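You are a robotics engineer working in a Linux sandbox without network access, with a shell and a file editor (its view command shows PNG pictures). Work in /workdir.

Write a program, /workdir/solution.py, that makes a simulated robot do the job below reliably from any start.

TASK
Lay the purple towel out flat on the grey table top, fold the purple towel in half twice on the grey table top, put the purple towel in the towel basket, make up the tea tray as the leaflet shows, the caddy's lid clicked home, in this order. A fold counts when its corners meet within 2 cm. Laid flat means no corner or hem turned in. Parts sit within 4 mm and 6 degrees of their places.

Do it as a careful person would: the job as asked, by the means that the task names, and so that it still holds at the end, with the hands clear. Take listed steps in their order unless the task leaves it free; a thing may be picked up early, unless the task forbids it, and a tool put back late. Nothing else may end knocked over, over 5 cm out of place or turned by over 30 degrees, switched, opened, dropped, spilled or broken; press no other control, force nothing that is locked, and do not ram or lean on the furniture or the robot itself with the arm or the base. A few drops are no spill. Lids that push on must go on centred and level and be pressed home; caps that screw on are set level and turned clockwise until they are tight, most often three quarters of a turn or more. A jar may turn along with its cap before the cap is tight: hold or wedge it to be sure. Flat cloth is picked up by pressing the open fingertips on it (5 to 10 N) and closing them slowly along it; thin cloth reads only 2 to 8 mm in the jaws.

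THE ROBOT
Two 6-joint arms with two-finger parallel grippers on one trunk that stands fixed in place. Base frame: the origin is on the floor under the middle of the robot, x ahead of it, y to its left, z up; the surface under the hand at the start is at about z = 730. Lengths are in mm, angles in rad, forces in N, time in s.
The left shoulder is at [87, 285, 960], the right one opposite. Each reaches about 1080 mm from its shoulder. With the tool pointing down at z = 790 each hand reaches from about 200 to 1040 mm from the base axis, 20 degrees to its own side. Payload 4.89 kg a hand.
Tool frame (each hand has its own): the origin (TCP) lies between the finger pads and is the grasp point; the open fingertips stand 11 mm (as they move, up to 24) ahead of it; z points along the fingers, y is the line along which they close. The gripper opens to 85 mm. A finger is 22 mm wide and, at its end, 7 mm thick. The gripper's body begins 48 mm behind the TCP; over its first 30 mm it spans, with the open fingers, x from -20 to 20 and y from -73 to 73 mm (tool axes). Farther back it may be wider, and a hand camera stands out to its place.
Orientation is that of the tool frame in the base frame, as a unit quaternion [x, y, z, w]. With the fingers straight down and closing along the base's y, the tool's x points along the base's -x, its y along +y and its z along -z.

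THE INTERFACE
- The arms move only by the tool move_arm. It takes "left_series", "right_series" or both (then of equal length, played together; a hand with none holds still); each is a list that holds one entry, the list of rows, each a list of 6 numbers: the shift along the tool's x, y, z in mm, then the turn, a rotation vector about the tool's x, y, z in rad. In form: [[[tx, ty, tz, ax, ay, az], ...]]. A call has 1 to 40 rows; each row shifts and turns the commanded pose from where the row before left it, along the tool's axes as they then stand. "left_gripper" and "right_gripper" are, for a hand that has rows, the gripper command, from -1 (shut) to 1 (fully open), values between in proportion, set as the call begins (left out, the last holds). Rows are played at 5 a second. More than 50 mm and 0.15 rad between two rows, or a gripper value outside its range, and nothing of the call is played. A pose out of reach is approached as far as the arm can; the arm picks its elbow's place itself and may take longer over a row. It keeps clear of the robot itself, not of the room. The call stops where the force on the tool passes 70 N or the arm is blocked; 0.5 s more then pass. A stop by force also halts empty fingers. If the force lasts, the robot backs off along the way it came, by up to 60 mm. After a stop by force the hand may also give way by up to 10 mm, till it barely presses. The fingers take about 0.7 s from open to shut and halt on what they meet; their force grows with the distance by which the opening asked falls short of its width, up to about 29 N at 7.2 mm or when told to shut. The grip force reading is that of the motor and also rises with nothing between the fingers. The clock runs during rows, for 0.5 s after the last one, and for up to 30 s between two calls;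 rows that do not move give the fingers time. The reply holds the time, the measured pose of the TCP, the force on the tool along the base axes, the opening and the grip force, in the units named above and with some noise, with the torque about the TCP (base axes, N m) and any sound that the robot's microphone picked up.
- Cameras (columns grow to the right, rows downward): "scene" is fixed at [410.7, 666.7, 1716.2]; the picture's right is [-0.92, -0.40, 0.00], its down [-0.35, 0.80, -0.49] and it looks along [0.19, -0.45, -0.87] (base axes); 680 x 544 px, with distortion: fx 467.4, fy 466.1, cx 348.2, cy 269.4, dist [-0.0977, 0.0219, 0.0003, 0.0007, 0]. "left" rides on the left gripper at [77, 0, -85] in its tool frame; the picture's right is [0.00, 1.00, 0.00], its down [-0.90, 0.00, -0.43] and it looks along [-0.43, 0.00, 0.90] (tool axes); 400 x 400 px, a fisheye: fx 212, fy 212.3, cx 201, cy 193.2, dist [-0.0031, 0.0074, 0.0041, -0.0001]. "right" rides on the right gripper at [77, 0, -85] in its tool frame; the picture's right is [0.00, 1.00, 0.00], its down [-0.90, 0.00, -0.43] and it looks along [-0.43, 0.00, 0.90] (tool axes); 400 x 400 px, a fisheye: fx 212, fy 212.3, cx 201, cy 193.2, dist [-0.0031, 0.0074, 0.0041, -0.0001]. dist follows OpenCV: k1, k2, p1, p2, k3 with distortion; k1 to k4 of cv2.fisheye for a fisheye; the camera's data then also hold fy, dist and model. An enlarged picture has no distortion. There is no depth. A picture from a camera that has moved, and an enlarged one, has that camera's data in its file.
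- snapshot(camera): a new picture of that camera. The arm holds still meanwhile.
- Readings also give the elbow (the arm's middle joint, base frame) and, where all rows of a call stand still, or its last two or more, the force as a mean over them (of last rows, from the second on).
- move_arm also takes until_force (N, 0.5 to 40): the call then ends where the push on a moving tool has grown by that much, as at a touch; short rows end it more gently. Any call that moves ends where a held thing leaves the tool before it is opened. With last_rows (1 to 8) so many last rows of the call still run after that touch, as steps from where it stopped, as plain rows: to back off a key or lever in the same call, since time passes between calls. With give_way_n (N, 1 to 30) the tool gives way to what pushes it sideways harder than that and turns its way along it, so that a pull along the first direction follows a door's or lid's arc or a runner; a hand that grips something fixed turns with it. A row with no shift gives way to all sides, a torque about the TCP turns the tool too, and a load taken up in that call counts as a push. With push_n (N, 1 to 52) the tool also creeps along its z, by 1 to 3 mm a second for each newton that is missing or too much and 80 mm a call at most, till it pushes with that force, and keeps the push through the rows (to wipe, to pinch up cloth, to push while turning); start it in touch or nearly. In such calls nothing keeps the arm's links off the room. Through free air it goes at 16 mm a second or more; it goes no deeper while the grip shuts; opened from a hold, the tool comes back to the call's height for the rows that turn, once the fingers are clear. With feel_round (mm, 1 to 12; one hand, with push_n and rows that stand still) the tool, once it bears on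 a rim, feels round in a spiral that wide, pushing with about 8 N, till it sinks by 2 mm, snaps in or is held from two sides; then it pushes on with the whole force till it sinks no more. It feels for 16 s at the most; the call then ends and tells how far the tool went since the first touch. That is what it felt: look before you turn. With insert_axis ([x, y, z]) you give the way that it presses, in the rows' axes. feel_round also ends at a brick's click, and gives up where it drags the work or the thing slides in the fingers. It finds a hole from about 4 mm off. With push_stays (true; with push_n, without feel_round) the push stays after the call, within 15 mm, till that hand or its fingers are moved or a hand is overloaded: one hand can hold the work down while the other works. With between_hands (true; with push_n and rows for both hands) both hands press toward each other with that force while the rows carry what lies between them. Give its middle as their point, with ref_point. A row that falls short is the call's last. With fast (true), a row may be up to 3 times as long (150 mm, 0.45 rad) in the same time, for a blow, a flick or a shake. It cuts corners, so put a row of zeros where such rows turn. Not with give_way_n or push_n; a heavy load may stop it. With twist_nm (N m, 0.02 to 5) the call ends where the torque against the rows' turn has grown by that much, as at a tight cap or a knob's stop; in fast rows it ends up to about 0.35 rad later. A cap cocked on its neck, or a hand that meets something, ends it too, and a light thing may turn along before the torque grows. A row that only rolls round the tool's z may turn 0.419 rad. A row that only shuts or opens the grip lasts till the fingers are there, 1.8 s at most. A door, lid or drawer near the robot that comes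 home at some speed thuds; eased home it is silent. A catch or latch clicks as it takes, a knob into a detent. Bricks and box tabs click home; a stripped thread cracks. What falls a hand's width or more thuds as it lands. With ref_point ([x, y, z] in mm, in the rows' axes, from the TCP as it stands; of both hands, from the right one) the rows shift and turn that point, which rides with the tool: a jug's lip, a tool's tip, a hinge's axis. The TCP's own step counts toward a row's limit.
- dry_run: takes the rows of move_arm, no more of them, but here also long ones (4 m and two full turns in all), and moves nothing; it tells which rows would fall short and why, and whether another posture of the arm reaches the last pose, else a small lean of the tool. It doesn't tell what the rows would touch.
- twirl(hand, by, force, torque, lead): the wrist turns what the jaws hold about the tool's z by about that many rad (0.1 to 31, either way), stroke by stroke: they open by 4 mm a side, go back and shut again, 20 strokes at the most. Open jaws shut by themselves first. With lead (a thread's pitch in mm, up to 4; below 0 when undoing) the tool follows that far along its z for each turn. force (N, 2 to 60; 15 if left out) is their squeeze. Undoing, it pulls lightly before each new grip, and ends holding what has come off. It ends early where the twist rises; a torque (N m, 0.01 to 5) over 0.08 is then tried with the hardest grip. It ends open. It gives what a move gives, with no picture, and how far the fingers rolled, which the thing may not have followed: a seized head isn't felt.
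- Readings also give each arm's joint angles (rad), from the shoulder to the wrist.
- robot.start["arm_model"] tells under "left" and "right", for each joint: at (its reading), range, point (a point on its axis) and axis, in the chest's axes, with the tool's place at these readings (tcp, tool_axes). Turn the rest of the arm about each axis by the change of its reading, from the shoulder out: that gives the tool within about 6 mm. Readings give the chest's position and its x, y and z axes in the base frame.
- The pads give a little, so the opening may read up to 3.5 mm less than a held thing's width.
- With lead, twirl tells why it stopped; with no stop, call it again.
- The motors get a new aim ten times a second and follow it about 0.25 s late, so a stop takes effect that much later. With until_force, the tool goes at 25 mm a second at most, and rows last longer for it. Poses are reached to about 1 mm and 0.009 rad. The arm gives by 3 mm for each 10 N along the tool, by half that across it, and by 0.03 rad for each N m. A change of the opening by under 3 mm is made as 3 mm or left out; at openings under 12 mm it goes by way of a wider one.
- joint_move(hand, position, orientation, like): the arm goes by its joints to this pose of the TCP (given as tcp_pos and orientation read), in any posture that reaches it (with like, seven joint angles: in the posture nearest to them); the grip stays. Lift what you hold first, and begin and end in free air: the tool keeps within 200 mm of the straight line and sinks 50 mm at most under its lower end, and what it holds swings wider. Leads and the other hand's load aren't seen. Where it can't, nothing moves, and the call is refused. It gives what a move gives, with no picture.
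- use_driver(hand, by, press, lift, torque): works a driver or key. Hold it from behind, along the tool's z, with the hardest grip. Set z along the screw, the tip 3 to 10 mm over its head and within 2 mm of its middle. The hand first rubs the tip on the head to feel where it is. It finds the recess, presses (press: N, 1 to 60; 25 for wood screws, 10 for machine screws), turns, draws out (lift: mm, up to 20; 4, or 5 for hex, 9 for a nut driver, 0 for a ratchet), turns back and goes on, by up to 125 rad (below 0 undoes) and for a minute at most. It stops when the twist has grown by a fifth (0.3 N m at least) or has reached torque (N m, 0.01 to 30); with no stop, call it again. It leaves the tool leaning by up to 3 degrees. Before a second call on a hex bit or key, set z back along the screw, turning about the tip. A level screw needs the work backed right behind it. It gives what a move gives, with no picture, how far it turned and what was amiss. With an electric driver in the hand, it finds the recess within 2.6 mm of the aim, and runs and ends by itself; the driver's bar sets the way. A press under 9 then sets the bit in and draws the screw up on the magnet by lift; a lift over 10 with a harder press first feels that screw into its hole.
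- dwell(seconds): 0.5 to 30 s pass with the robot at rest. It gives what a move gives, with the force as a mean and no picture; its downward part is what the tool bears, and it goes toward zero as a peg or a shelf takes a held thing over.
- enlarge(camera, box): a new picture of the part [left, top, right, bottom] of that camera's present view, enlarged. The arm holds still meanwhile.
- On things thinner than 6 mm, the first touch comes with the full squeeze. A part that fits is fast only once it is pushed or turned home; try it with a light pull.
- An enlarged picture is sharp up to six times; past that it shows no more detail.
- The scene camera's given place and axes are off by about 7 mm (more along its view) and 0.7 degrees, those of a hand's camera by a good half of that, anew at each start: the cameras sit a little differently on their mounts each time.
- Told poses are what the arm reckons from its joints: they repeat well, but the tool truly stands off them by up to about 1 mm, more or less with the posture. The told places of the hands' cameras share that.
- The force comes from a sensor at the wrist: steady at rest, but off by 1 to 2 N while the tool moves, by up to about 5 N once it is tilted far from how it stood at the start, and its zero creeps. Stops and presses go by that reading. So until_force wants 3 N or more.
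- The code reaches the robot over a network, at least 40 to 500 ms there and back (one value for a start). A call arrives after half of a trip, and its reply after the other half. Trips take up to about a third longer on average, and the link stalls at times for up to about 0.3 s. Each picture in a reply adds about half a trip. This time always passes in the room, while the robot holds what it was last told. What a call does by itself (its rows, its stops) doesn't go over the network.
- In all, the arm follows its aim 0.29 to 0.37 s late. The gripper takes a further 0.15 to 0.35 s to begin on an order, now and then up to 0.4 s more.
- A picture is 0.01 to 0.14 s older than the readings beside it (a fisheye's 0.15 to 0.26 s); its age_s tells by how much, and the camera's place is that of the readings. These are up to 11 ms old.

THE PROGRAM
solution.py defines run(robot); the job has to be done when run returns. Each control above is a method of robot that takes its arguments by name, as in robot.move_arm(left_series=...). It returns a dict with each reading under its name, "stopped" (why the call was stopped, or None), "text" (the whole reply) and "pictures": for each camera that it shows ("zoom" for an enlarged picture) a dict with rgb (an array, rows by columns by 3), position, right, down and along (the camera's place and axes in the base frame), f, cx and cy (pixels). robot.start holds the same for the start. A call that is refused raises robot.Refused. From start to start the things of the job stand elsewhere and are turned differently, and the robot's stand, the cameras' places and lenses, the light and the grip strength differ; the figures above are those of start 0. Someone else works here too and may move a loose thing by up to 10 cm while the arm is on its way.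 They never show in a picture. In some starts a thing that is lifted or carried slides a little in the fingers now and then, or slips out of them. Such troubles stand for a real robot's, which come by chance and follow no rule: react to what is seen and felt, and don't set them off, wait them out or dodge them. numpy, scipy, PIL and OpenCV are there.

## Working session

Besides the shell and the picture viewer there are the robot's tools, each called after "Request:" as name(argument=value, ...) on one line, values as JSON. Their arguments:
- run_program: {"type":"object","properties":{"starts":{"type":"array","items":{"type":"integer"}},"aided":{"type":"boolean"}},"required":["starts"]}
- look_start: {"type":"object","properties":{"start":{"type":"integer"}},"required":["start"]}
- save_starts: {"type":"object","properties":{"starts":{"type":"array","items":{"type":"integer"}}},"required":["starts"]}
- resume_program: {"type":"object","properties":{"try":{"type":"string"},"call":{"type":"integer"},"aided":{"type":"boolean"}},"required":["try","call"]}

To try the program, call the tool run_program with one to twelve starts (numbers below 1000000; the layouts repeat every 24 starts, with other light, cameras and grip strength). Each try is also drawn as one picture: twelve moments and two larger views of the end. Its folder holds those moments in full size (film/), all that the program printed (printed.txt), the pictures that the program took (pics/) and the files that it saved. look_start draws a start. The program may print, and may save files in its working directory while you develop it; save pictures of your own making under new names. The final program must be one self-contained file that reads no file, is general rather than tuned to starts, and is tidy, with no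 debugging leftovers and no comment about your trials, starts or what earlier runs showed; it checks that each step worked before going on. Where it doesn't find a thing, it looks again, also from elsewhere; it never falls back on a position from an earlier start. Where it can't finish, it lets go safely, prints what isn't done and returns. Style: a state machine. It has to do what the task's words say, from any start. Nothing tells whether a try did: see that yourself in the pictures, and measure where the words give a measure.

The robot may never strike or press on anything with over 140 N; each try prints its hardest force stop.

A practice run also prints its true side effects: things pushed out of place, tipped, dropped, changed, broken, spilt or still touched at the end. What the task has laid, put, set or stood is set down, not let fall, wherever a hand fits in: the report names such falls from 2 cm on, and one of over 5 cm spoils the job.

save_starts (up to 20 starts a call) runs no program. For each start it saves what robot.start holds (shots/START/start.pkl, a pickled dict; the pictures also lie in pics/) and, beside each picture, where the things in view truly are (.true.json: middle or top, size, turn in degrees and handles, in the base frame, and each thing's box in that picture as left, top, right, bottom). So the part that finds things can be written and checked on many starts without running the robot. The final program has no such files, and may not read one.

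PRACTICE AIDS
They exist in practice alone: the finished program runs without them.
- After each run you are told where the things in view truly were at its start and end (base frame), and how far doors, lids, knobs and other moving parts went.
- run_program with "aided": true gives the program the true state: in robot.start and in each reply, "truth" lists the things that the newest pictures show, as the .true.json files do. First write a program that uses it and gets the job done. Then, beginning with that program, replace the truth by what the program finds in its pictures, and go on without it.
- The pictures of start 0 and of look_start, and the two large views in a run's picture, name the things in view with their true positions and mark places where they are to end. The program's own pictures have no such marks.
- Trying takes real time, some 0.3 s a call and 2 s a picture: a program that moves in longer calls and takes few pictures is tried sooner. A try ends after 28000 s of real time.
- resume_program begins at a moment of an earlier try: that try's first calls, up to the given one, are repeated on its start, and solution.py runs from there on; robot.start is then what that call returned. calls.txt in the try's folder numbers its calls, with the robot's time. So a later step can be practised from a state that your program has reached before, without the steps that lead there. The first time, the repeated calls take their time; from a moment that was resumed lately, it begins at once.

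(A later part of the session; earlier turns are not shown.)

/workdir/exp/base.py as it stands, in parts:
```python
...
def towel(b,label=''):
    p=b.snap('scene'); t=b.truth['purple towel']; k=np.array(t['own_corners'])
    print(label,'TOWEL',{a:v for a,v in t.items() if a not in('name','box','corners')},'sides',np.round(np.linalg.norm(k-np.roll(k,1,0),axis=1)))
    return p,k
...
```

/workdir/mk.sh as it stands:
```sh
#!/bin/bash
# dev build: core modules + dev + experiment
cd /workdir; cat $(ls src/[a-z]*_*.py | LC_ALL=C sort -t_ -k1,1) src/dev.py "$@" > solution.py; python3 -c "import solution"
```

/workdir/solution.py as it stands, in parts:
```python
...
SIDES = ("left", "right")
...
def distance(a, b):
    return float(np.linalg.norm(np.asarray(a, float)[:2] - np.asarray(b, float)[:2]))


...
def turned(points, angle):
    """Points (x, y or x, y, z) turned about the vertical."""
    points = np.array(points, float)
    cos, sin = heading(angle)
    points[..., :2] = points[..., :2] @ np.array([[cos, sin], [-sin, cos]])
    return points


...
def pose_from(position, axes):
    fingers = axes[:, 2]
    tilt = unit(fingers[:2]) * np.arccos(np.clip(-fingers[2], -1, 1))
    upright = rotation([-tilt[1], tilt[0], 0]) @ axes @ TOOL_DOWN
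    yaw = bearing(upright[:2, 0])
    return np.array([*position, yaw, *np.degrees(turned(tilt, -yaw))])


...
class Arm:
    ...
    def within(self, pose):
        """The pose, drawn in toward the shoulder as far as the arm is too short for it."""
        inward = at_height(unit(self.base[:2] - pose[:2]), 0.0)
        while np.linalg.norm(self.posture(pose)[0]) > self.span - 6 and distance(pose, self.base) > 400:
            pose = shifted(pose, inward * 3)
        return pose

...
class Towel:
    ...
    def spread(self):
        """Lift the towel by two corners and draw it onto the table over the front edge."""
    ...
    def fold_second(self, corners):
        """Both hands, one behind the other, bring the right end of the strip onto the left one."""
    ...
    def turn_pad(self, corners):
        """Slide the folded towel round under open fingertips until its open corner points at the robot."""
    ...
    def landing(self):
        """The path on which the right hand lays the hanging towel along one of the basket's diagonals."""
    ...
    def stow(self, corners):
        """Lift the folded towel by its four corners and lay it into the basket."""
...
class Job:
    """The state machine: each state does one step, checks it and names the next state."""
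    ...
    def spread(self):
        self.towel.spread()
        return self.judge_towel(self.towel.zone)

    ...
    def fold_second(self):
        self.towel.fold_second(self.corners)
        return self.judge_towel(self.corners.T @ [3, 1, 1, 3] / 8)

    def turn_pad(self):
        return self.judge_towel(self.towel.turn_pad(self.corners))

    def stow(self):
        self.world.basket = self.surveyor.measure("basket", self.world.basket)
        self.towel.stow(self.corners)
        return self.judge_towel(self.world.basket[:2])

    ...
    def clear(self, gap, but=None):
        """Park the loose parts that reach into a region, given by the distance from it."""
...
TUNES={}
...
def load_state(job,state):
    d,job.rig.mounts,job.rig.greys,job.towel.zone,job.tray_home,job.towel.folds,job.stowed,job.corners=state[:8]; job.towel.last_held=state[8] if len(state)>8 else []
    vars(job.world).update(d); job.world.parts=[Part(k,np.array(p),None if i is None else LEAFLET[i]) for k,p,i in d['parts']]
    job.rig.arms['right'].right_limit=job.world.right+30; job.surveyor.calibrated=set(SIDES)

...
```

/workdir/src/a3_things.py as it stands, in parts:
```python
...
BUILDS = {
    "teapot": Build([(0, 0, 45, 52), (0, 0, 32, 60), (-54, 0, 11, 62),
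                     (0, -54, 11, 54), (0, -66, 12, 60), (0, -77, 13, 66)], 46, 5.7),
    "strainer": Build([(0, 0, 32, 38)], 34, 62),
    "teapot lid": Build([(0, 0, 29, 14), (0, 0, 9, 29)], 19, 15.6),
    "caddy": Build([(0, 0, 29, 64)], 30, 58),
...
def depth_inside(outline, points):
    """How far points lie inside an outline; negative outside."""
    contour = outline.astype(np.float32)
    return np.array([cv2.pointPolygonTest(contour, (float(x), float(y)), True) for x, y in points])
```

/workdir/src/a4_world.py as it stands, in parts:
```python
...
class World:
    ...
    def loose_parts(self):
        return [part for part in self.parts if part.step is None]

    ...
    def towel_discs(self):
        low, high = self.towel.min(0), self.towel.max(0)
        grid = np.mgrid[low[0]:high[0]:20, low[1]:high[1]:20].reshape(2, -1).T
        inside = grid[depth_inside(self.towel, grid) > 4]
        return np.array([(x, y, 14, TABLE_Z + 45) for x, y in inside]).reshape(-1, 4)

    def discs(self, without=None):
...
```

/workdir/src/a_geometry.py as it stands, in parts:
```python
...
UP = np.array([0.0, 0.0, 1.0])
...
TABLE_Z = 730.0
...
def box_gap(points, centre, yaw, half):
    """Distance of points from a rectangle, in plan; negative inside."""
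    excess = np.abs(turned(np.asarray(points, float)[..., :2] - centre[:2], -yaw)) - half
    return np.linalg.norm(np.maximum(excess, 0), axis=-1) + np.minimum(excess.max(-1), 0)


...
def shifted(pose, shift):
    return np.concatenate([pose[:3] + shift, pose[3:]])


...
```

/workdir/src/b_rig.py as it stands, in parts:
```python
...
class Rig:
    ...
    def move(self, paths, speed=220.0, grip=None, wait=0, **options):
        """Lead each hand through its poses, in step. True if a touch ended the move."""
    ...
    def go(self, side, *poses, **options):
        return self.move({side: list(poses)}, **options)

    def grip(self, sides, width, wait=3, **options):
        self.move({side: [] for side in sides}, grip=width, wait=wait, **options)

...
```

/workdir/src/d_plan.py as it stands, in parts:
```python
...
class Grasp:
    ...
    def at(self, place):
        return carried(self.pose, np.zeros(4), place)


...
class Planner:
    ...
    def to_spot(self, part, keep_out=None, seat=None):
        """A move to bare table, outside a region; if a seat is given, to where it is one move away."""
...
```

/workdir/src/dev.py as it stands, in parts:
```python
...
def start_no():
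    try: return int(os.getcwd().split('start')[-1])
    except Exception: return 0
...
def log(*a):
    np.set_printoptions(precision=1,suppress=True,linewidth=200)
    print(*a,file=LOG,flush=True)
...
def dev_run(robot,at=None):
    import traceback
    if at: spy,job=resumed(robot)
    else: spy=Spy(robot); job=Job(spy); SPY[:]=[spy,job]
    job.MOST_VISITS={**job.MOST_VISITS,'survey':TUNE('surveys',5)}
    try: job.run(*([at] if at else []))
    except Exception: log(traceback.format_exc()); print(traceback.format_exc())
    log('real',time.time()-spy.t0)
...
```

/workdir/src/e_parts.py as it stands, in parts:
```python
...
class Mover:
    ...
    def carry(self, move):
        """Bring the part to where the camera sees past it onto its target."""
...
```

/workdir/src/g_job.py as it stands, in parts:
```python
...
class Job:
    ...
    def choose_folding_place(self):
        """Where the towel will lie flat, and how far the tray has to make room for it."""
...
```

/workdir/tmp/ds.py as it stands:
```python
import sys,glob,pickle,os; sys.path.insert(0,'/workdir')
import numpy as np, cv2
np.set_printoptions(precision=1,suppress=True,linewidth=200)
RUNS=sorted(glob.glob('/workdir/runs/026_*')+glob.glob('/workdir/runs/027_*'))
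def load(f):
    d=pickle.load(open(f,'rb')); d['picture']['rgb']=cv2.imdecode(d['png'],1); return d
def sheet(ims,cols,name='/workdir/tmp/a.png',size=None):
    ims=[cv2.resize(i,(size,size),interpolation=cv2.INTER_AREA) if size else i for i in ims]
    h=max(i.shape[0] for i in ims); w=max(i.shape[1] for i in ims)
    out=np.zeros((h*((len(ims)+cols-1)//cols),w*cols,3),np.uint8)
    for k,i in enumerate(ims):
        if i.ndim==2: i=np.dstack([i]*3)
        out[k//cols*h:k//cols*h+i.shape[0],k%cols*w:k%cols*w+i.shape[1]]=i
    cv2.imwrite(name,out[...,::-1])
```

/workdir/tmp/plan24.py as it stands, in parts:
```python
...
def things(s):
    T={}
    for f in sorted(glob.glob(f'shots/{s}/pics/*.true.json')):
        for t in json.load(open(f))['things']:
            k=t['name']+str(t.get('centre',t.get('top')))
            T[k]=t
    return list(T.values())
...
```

```bash
cd /workdir && cat tmp/plan24.py; ls shots | tr '\n' ' '
```

```text
import json,glob,cv2,numpy as np
def things(s):
    T={}
    for f in sorted(glob.glob(f'shots/{s}/pics/*.true.json')):
        for t in json.load(open(f))['things']:
            k=t['name']+str(t.get('centre',t.get('top')))
            T[k]=t
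    return list(T.values())
if __name__=='__main__':
  ims=[]
  S=0.3
  for s in range(24):
    im=np.full((int(900*S),int(1600*S),3),255,np.uint8)
    P=lambda x,y:(int((850-y)*S),int((1300-x)*S))
    for t in things(s):
        c=t.get('centre',t.get('top')); n=t['name']
        if 'towel'==n[-5:]:
            cv2.polylines(im,[np.array([P(*k[:2]) for k in t['corners']])],True,(200,0,150),2); continue
        if 'size' not in t or n.startswith('chaki'): continue
        a=np.radians(t['yaw']); R=np.array([[np.cos(a),-np.sin(a)],[np.sin(a),np.cos(a)]]); sz=np.array(t['size'][:2])/2
        pts=[R@(sz*np.array(q))+c[:2] for q in ((1,1),(1,-1),(-1,-1),(-1,1))]
        col={'lacquer tea tray':(0,0,200),'towel basket':(0,160,200),'celadon cup':(80,160,80),'clay teapot':(40,70,160),'wrapped sweet':(0,200,200)}.get(n,(90,90,90))
        if sz[0]==sz[1] and sz[0]<50 or 'cup' in n:
            cv2.circle(im,P(*c[:2]),int(sz[0]*S),col,-1); cv2.putText(im,{'tea strainer':'s','clay teapot lid':'p','copper caddy':'C','inner caddy lid':'i','outer caddy lid':'o'}.get(n,''),tuple(np.array(P(*c[:2]))+[-4,4]),0,.4,(255,255,255),1)
        else: cv2.polylines(im,[np.array([P(*k) for k in pts])],True,col,2)
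        if n=='lacquer tea tray': cv2.circle(im,P(*(R@[-45,22]+c[:2])),8,col,1); cv2.circle(im,P(*(R@[-62,-60]+c[:2])),3,col,-1)
        if s==0 or 'leaf' in n or 'card' in n: print(s,n,c,t['size'],t['yaw'])
    for sg in (1,-1): cv2.circle(im,P(60,420*sg),int(920*S),(200,200,200),1)
    cv2.putText(im,str(s),(5,20),0,.7,(0,0,0),2); ims.append(im)
  cv2.imwrite('tmp/a.png',np.vstack([np.hstack(ims[i:i+4]) for i in range(0,24,4)]))
0 1 10 11 12 13 14 15 16 17 18 19 2 20 21 22 23 24 25 26 27 3 4 5 6 7 8 9 
```

```bash
cd /workdir && cat > tmp/land.py <<'E'
from ds import *
from solution import *
from plan24 import things
class R:
    Refused=RuntimeError
for s in range(24):
    R.start=pickle.load(open(f'/workdir/shots/{s}/start.pkl','rb')); job=Job(R); w=job.world
    T={t['name']:t for t in things(s)}
    b=T['towel basket']; w.basket=np.array([*b['centre'][:2],730,b['yaw']]); 
    job.rig.arms['right'].right_limit=-600
    try:
        p=job.towel.landing(); arm=job.rig.arms['right']
        print(s,w.basket,'dir',round(p[0][3]+90),'short',[round(distance(q,arm.within(q))) for q in p])
    except Trouble as e: print(s,w.basket,e)
E
python3 tmp/land.py
```

```text
0 [ 744. -138.  730.  -80.] dir -35 short [0, 0, 0, 0, 0, 0]
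1 [ 764. -460.  730.  -91.] dir -46 short [0, 0, 0, 0, 0, 0]
2 [ 713. -440.  730.  -77.] dir -32 short [0, 0, 0, 0, 0, 0]
3 [ 800. -264.  730. -101.] dir 34 short [0, 0, 0, 0, 0, 0]Traceback (most recent call last):
  File "/workdir/tmp/land.py", line 9, in <module>
    b=T['towel basket']; w.basket=np.array([*b['centre'][:2],730,b['yaw']]);
      ~^^^^^^^^^^^^^^^^
KeyError: 'towel basket'
```

```bash
cd /workdir && sed -i "s/    b=T\['towel basket'\];/    if 'towel basket' not in T: print(s,'-'); continue\n    b=T['towel basket'];/" tmp/land.py && python3 tmp/land.py
```

```text
0 [ 744. -138.  730.  -80.] dir -35 short [0, 0, 0, 0, 0, 0]
1 [ 764. -460.  730.  -91.] dir -46 short [0, 0, 0, 0, 0, 0]
2 [ 713. -440.  730.  -77.] dir -32 short [0, 0, 0, 0, 0, 0]
3 [ 800. -264.  730. -101.] dir 34 short [0, 0, 0, 0, 0, 0]
4 -
5 [ 638. -170.  730.  -66.] dir -21 short [0, 0, 0, 0, 0, 0]
6 [ 762. -380.  730. -113.] dir 22 short [0, 0, 0, 0, 0, 0]
7 [ 898. -437.  730.  -94.] dir -49 short [0, 0, 0, 0, 0, 0]
8 [ 809. -381.  730.   79.] dir 34 short [0, 0, 0, 0, 0, 0]
9 [ 816. -243.  730.   87.] dir 42 short [0, 0, 0, 0, 0, 0]
10 [ 827. -322.  730. -135.] dir 0 short [0, 0, 0, 0, 0, 0]
11 [ 852. -290.  730.   67.] dir 22 short [0, 0, 0, 0, 0, 0]
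12 [ 779. -388.  730.  -93.] dir 42 short [0, 0, 0, 0, 0, 0]
13 [ 757. -280.  730. -173.] dir 52 short [0, 0, 0, 0, 0, 0]
14 [ 732. -281.  730.  -94.] dir 41 short [0, 0, 0, 0, 0, 0]
15 [ 734. -364.  730.  -86.] dir 49 short [0, 0, 0, 0, 0, 0]
16 [ 832. -266.  730.  176.] dir 41 short [0, 0, 0, 0, 0, 0]
17 [ 756. -315.  730.  -68.] dir -23 short [0, 0, 0, 0, 0, 0]
18 [ 807. -325.  730.  110.] dir -25 short [0, 0, 0, 0, 0, 0]
19 [ 807. -300.  730.  -64.] dir -19 short [0, 0, 0, 0, 0, 0]
20 [ 754. -297.  730.  -87.] dir 48 short [0, 0, 0, 0, 0, 0]
21 [ 829. -357.  730.   19.] dir -26 short [0, 0, 0, 0, 0, 0]
22 -
23 [ 855. -184.  730.   98.] dir 53 short [0, 0, 0, 0, 0, 0]
```

```bash
cd /workdir && cat > tmp/fake.py <<'E'
from ds import *
from solution import *
import solution, time
class Fake:
    Refused=RuntimeError
    def __init__(s,n=4,verbose=True):
        s.start=pickle.load(open(f'/workdir/shots/{n}/start.pkl','rb')); s.r={k:v for k,v in s.start.items() if k!='pictures'}; s.r['text']=''; s.r['stopped']=None; s.verbose=verbose; s.w=5
    def move_arm(s,**k):
        for h in SIDES:
            if h+'_series' in k:
                p=np.array(s.r[h+'_tcp_pos'],float); R=Rotation.from_quat(s.r[h+'_orientation'])
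                for row in k[h+'_series'][0]:
                    assert np.linalg.norm(row[:3])<=50 and np.linalg.norm(row[3:])<=0.15,row
                    p=p+R.apply(row[:3]); R=R*Rotation.from_rotvec(row[3:])
                s.r[h+'_tcp_pos']=p; s.r[h+'_orientation']=R.as_quat()
                if h+'_gripper' in k: s.r[h+'_grip_width']=max(s.w,(k[h+'_gripper']+1)*42.5)
                if s.verbose: print('  ',h[0],pose_from(p,R.as_matrix()),len(k[h+'_series'][0]),round(s.r[h+'_grip_width']),{a:b for a,b in k.items() if not a.endswith(('series','gripper'))})
        return dict(s.r)
def mk(run,call,n=4,verbose=True):
    f=Fake(n,verbose); job=Job(f); load_state(job,pickle.load(open(f'/workdir/runs/{run}/state{call}.pkl','rb'))); return f,job
if __name__=='__main__':
    for V in (dict(splay=45),dict(hem=True,splay=45,press=0)):
        solution.TUNES.clear(); solution.TUNES.update(V)
        f,job=mk('040_start64',151,16); print('spread',V); job.towel.spread()
    f,job=mk('040_start64',179,16); print('fold2'); job.towel.fold_second(job.corners)
    f,job=mk('040_start64',199,16); T=job.towel; T.last_held=[job.corners[0]]; print('turn'); g=T.turn_pad(job.corners)
    k=g+turned(job.corners-job.corners.mean(0),55); print('stow'); T.stow(k)
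E
python3 tmp/fake.py
```

```text
spread {'splay': 45}
   l [837.6 156.8 826.5 -32.2   0.    0. ] 12 46 {}
   r [724.6 -30.4 826.5 -32.7   0.    0. ] 12 46 {}
   l [837.6 156.8 772.5 -32.2   0.    0. ] 3 46 {}
   r [724.6 -30.4 772.5 -32.7   0.    0. ] 3 46 {}
   l [837.6 156.8 772.5 -32.2   0.    0. ] 8 46 {'push_n': 7}
   r [724.6 -30.4 772.5 -32.7   0.    0. ] 8 46 {'push_n': 7}
   l [837.6 156.8 772.5 -32.2   0.    0. ] 3 25 {'push_n': 7}
   r [724.6 -30.4 772.5 -32.7   0.    0. ] 3 25 {'push_n': 7}
   l [837.6 156.8 772.5 -32.2   0.    0. ] 3 12 {'push_n': 7}
   r [724.6 -30.4 772.5 -32.7   0.    0. ] 3 12 {'push_n': 7}
   l [837.6 156.8 772.5 -32.2   0.    0. ] 3 5 {'push_n': 7}
   r [724.6 -30.4 772.5 -32.7   0.    0. ] 3 5 {'push_n': 7}
   l [837.6 156.8 812.5 -32.2   0.    0. ] 3 5 {}
   r [724.6 -30.4 812.5 -32.7   0.    0. ] 3 5 {}
   l [ 741.1  172.5 1120.    -0.     0.     0. ] 12 5 {}
   r [ 741.1  -46.1 1120.    -0.     0.     0. ] 12 5 {}
   l [ 741.1  187.2 1120.    -0.     0.     0. ] 1 5 {'until_force': 5}
   r [ 741.1  -60.8 1120.     0.     0.     0. ] 1 5 {'until_force': 5}
   l [497. 177. 950.  -0.   0.   0.] 14 5 {}
   r [497. -71. 950.   0.   0.   0.] 14 5 {}
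   l [842. 177. 760. -45.   0.   0.] 18 5 {}
   r [842. -71. 760.  45.   0.   0.] 18 5 {}
   l [842. 177. 760. -45.   0.   0.] 3 5 {'push_n': 6}
   r [842. -71. 760.  45.   0.   0.] 3 5 {'push_n': 6}
   l [847.7 182.7 760.  -45.    0.    0. ] 4 22 {'push_n': 6}
   r [847.7 -76.7 760.   45.    0.    0. ] 4 22 {'push_n': 6}
   l [856.1 191.1 760.  -45.    0.    0. ] 4 46 {'push_n': 6}
   r [856.1 -85.1 760.   45.    0.    0. ] 4 46 {'push_n': 6}
   l [856.1 191.1 760.  -45.    0.    0. ] 3 46 {}
   r [856.1 -85.1 760.   45.    0.    0. ] 3 46 {}
   l [856.1 191.1 840.  -45.    0.    0. ] 4 46 {}
   r [856.1 -85.1 840.   45.    0.    0. ] 4 46 {}
spread {'hem': True, 'splay': 45, 'press': 0}
   l [845.6 169.4 823.2 -32.2   0.   -5.4] 12 46 {}
   r [716.5 -42.9 823.2 -32.7  -0.    5.4] 12 46 {}
   l [845.6 169.4 757.2 -32.2   0.   -5.4] 3 46 {}
   r [716.5 -42.9 757.2 -32.7   0.    5.4] 3 46 {}
   l [845.6 169.4 757.2 -32.2   0.   -5.4] 4 46 {'push_n': 8}
   r [716.5 -42.9 757.2 -32.7   0.    5.4] 4 46 {'push_n': 8}
   l [842.  163.7 757.2 -32.2  -0.   -7.7] 4 30 {'push_n': 8}
   r [720.1 -37.3 757.2 -32.7  -0.    7.7] 4 30 {'push_n': 8}
   l [839.5 159.8 757.2 -32.2   0.  -11.8] 4 17 {'push_n': 8}
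   r [722.6 -33.4 757.2 -32.7   0.   11.8] 4 17 {'push_n': 8}
   l [838.9 158.8 757.2 -32.2   0.  -20.5] 4 5 {'push_n': 8}
   r [723.3 -32.4 757.2 -32.7  -0.   20.5] 4 5 {'push_n': 8}
   l [838.9 158.8 797.2 -32.2   0.  -20.5] 3 5 {}
   r [723.3 -32.4 797.2 -32.7  -0.   20.5] 3 5 {}
   l [ 741.1  172.5 1120.    -0.     0.     0. ] 13 5 {}
   r [ 741.1  -46.1 1120.    -0.     0.     0. ] 13 5 {}
   l [ 741.1  197.2 1120.    -0.     0.     0. ] 1 5 {'until_force': 5}
   r [ 741.1  -70.8 1120.    -0.     0.     0. ] 1 5 {'until_force': 5}
   l [497. 187. 950.  -0.   0.   0.] 14 5 {}
   r [497. -81. 950.  -0.   0.   0.] 14 5 {}
   l [852. 187. 760. -45.   0.   0.] 19 5 {}
   r [852. -81. 760.  45.   0.   0.] 19 5 {}
   l [857.7 192.7 760.  -45.    0.    0. ] 4 22 {}
   r [857.7 -86.7 760.   45.    0.    0. ] 4 22 {}
   l [866.1 201.1 760.  -45.    0.    0. ] 4 46 {}
   r [866.1 -95.1 760.   45.    0.    0. ] 4 46 {}
   l [866.1 201.1 760.  -45.    0.    0. ] 3 46 {}
   r [866.1 -95.1 760.   45.    0.    0. ] 3 46 {}
   l [866.1 201.1 840.  -45.    0.    0. ] 4 46 {}
   r [866.1 -95.1 840.   45.    0.    0. ] 4 46 {}
fold2
   l [ 370.  520. 1020.    0.    0.    0.] 8 85 {}
   r [582.6 -85.2 825.1  -1.5   0.    9. ] 6 44 {}
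   r [582.6 -85.2 759.1  -1.5  -0.    9. ] 3 44 {}
   r [582.6 -85.2 759.1  -1.5  -0.    9. ] 4 44 {'push_n': 8}
   r [582.8 -79.5 759.1  -1.5  -0.   12.8] 4 29 {'push_n': 8}
   r [582.8 -76.3 759.1  -1.5  -0.   19.7] 4 17 {'push_n': 8}
   r [583.  -72.4 759.1  -1.5  -0.   20.5] 4 5 {'push_n': 8}
   r [573.  -63.7 763.8  -1.5  25.    0. ] 5 5 {}
   l [692.8 -86.8 825.1  -1.5   0.    9. ] 19 44 {}
   l [692.8 -86.8 759.1  -1.5   0.    9. ] 3 44 {}
   l [692.8 -86.8 759.1  -1.5   0.    9. ] 4 44 {'push_n': 8}
   l [693.  -81.1 759.1  -1.5   0.   12.8] 4 29 {'push_n': 8}
   l [693.1 -77.8 759.1  -1.5  -0.   19.7] 4 17 {'push_n': 8}
   l [693.2 -73.9 759.1  -1.5   0.   20.5] 4 5 {'push_n': 8}
   l [697.2 176.9 780.   -1.5   0.    0. ] 13 5 {}
   r [580.8 183.  777.8  -1.5  25.   -0. ] 13 5 {}
   l [697.2 176.9 780.   -1.5   0.    0. ] 3 30 {}
   r [580.8 183.  777.8  -1.5  25.   -0. ] 3 30 {}
   l [697.2 176.9 830.   -1.5   0.    0. ] 3 30 {}
   r [580.8 183.  827.8  -1.5  25.    0. ] 3 30 {}
   l [697.2 176.9 900.   -1.5   0.    0. ] 6 30 {}
   r [580.8 -37.  837.8  -1.5  25.    0. ] 6 30 {}
turn
   l [ 370.  520. 1020.    0.    0.    0.] 8 85 {}
   r [638.5 138.3 784.1 -48.3   0.    0. ] 11 74 {}
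   r [638.5 138.3 749.1 -48.3   0.    0. ] 1 74 {'until_force': 4}
   r [719.   -2.  749.1  10.    0.    0. ] 19 74 {'push_n': 6}
   r [719.   -2.  809.1  10.    0.    0. ] 3 85 {}
stow
   r [620.3 -13.6 822.1 -83.3  -0.    9.2] 17 68 {}
   r [620.3 -13.6 756.1 -83.3  -0.    9.2] 3 68 {}
   r [620.3 -13.6 756.1 -83.3  -0.    9.2] 4 68 {'push_n': 16}
   r [628.  -12.7 756.1 -83.3  -0.   12.4] 4 49 {'push_n': 16}
   r [633.2 -12.1 756.1 -83.3  -0.   17. ] 4 34 {'push_n': 16}
   r [636.2 -11.7 756.1 -83.3  -0.   26. ] 4 20 {'push_n': 16}
   r [640.2 -11.2 756.1 -83.3   0.   31.3] 4 5 {'push_n': 16}
  * THIN 5
   r [686.3  -5.8 999.5 -83.3   0.   25. ] 18 5 {}
   r [ 892.3 -216.3 1003.5  -49.     0.    25. ] 15 5 {}
   r [ 771.6 -321.3  773.5  -49.     0.    25. ] 22 5 {}
   r [ 771.6 -321.3  773.5  -49.     0.    25. ] 3 30 {}
   r [ 754.  -336.6  883.3  -49.     0.    25. ] 6 30 {}
```

```bash
cd /workdir && cat > tmp/fake2.py <<'E'
from fake import *
for run,call,n in (('040_start52',51,4),('040_start55',49,7),('040_start64',48,16),('040_start48',50,0)):
    f,job=mk(run,call,n,False); w=job.world
    zone,shift=job.choose_folding_place()
    for part in w.loose_parts():
        t=time.time(); move=job.planner.to_spot(part,lambda p: box_gap(p,zone,0,np.full(2,158.))-56)
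        if not move: print('none',part.kind); continue
        t1=time.time()
        pose=shifted(move.grasp.at(part.place),UP*20); job.rig.go(move.side,pose); f.w=BUILDS[part.kind].width; job.rig.grip([move.side],0)
        job.mover.carry(move); print(part.kind,part.place,move.target,round(t1-t,2),round(time.time()-t1,2)); part.place=move.target
E
python3 tmp/fake2.py
```

```text
  * way [20, 20, 29, 50, 60]
caddy [ 620.2 -169.9  730.     0. ] [ 596. -254.  730.  350.] 0.46 0.03
  * way [20, 20, 20, 20, 28, 34, 58, 71, 71, 71, 58, 60, 60, 53, 53, 53, 53, 53, 53, 53, 47, 60]
sweet [ 929.4 -116.5  730.  -109. ] [ 836.  386.  730. -109.] 0.1 0.28
  * way [32, 52, 60]
outer lid [ 655.9 -343.   730.     0. ] [ 636. -354.  730.  350.] 0.49 0.02
  * way [20, 27, 49, 60, 60, 60, 60, 60, 60, 60, 60, 60, 60, 60, 60, 51, 31, 26, 35, 35, 35, 35, 35, 26, 20, 20, 20, 25, 35, 35, 35, 35, 35, 35, 35, 26, 49, 60]
inner lid [ 702.7 -169.6  730.     0. ] [776. 546. 730.  50.] 0.46 0.4
  * way [20, 20, 20, 20, 41, 53, 53, 53, 53, 53, 53, 53, 41, 35, 35, 35, 35, 35, 35, 35, 35, 35, 48, 60]
cup [956.2 115.4 730.    0. ] [676. 566. 730.  40.] 0.15 0.3
  * way [49, 60]
strainer [858.8 265.3 730.    0. ] [816. 246. 730.   0.] 0.27 0.01
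  * way [21, 39, 53, 53, 53, 53, 46, 35, 35, 35, 35, 35, 32, 32, 32, 32, 20, 46, 60]
cup [748.  158.1 730.    0. ] [896. 306. 730.  60.] 0.49 0.14
  * way [20, 20, 30, 46, 60]
teapot [898.8 494.4 730.  129.2] [916.  526.  730.  129.2] 0.03 0.02
  * way [58, 71, 71, 71, 71, 71, 71, 71, 62, 43, 32, 35, 35, 35, 35, 35, 33, 33, 33, 23, 47, 60]
teapot lid [977.3 251.8 730.    0. ] [836. 626. 730.  20.] 0.14 0.24
  * way [20, 20, 35, 59, 71, 71, 71, 71, 71, 61, 44, 44, 44, 35, 20, 20, 20, 20, 20, 21, 42, 53, 53, 53, 53, 53, 41, 47, 60]
sweet [ 844.9 -213.5  730.     0. ] [834. 350. 730.   0.] 0.13 0.32
  * way [60, 60, 45, 35, 35, 35, 35, 25, 20, 20, 20, 20, 20, 20, 20, 31, 35, 35, 35, 35, 35, 35, 35, 22, 20, 45, 60]
cup [803.5 101.6 730.    0. ] [834. 450. 730.  90.] 0.43 0.24
  * way [51, 60]
teapot [ 994.3  337.2  730.  -144.9] [1014.   330.   730.  -144.9] 0.03 0.02
  * way [20, 20, 20, 20, 28, 50, 60]
caddy [ 689.4 -418.3  730.     0. ] [ 594. -290.  730.   10.] 0.35 0.06
  * way [23, 47, 60]
strainer [844.1 232.8 730.    0. ] [834. 250. 730.   0.] 0.31 0.02
  * way [20, 20, 20, 20, 20, 20, 20, 20, 22, 43, 53, 53, 53, 53, 53, 53, 43, 39, 61, 71, 71, 71, 71, 71, 60, 60]
teapot lid [922.3  -6.7 730.    0. ] [734. 490. 730.  30.] 0.19 0.29
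  * way [20, 20, 20, 20, 20, 20, 20, 20, 20, 20, 20, 20, 20, 20, 24, 44, 53, 53, 53, 53, 53, 53, 44, 32, 32, 35, 35, 35, 35, 44, 44, 44, 33, 26, 49, 60]
cup [ 958.6 -103.6  730.     0. ] [614. 510. 730.  50.] 0.17 0.36
  * way [20, 20, 20, 20, 20, 20, 20, 29, 50, 60, 60, 60, 60, 60, 60, 60, 60, 60, 51, 31, 20, 20, 20, 20, 20, 20, 20, 20, 37, 58, 67, 67, 71, 81, 81, 81, 71, 49, 27, 27, 49, 60]
inner lid [ 718.6 -273.2  730.     0. ] [894. 530. 730.  60.] 0.36 0.4
  * way [20, 20, 20, 20, 20, 20, 20, 20, 30, 51, 60]
outer lid [ 682.2 -626.1  730.     0. ] [ 594. -410.  730.   20.] 0.17 0.08
  * way [58, 71, 71, 71, 71, 71, 71, 71, 71, 58, 53, 53, 53, 53, 53, 60]
sweet [953.7  15.7 730.  -71.2] [857.  363.  730.  -71.2] 0.06 0.2
  * way [20, 20, 20, 31, 51, 60]
caddy [ 658.5 -289.5  730.     0. ] [ 597. -197.  730.   10.] 0.36 0.03
  * way [35, 53, 60]
teapot [980.  519.8 730.  177.5] [917.  503.  730.  177.5] 0.02 0.02
  * way [20, 20, 20, 20, 20, 20, 22, 44, 65, 75, 77, 77, 77, 75, 75, 81, 75, 65, 44, 29, 50, 60]
teapot lid [1066.5  275.3  730.     0. ] [797. 643. 730.  60.] 0.08 0.28
  * way [20, 20, 23, 35, 35, 35, 35, 35, 35, 35, 35, 35, 35, 35, 35, 35, 44, 44, 44, 48, 60]
cup [811.4 250.8 730.    0. ] [697. 683. 730.  30.] 0.33 0.26
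  * way [20, 20, 20, 20, 20, 20, 20, 20, 20, 24, 35, 35, 35, 35, 35, 35, 35, 35, 35, 35, 35, 35, 35, 38, 60, 71, 71, 71]
inner lid [588.8  96.6 730.    0. ] [597. 663. 730.  50.] 0.46 0.33
  * way [20, 20, 20, 42, 53, 53, 53, 53, 53, 53, 53, 49, 60]
cup [906.1 113.9 730.    0. ] [937. 383. 730.  20.] 0.19 0.13
  * way [20, 20, 20, 29, 50, 60]
outer lid [ 656.1 -427.9  730.     0. ] [ 597. -317.  730.   10.] 0.21 0.03
  * way [20, 32, 32, 32, 32, 35, 35, 35, 35, 35, 35, 29, 20, 20, 20, 29, 35, 35, 35, 35, 35, 44, 44, 44, 29, 42, 60]
strainer [912.2 261.3 730.    0. ] [897. 663. 730.  20.] 0.2 0.22
  * way [23, 47, 60, 60, 60, 60, 60, 60, 60, 60, 71, 71, 71, 71, 71, 58, 53, 53, 53, 53, 53, 60]
sweet [496.5  12.5 730.  -25.5] [719.  469.  730.  -25.5] 0.27 0.28
  * way [28, 50, 60]
caddy [ 562.1 -104.5  730.     0. ] [ 539. -111.  730.    0.] 0.58 0.02
  * way [20, 20, 22, 32, 32, 32, 32, 32, 32, 32, 49, 70, 81, 81]
strainer [750.9 356.2 730.    0. ] [719. 569. 730.  20.] 0.32 0.08
  * way [34, 53, 60]
inner lid [ 528.3 -213.7  730.     0. ] [ 499. -211.  730.    0.] 0.41 0.02
  * way [20, 20, 20, 20, 20, 20, 41, 60]
teapot [ 833.8  525.7  730.  -152.2] [ 879.   569.   730.  -152.2] 0.03 0.03
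  * way [20, 20, 20, 32, 44, 44, 44, 44, 32, 48, 60]
cup [875.8 202.  730.    0. ] [839. 429. 730.  10.] 0.21 0.08
  * way [20, 20, 20, 20, 20, 20, 20, 45, 60]
outer lid [ 498.  -419.9  730.     0. ] [ 499. -311.  730.   10.] 0.18 0.03
  * way [24, 35, 35, 35, 35, 35, 25, 20, 20, 20, 20, 20, 26, 35, 35, 35, 35, 35, 25, 28, 49, 60]
cup [608.8 271.2 730.    0. ] [599. 669. 730.  20.] 0.54 0.23
  * way [20, 20, 20, 20, 20, 20, 21, 32, 35, 35, 35, 35, 35, 35, 47, 53, 53, 53, 53, 53, 53, 53, 37, 42, 60]
teapot lid [857.5 325.  730.    0. ] [759. 669. 730.  30.] 0.2 0.21
```

```bash
cd /workdir && python3 - <<'E'
s=open('src/a4_world.py').read()
old='''        inside = grid[depth_inside(self.towel, grid) > 4]
        return np.array([(x, y, 14, TABLE_Z + 45) for x, y in inside]).reshape(-1, 4)
'''
new='''        return np.array([(*point, 14, TABLE_Z + min(30 + depth, 58))
                         for point, depth in zip(grid, depth_inside(self.towel, grid)) if depth > 4]).reshape(-1, 4)
'''
assert old in s; open('src/a4_world.py','w').write(s.replace(old,new))
E
cat > exp/b1.py <<'E'
def run(robot):
    A,B,C,D=dict(splay=0),dict(splay=45),dict(splay=45,press=0),dict(splay=45,hem=True)
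    TUNES.update(surveys=6,skip=3)
    TUNES.update({78:A,81:B,82:C,83:D,84:A,85:B,86:C,87:D,89:A,90:B,91:C,92:D}[start_no()]); log(TUNES)
    dev_run(robot)
E
./mk.sh exp/b1.py
```

```text
(no output)
```

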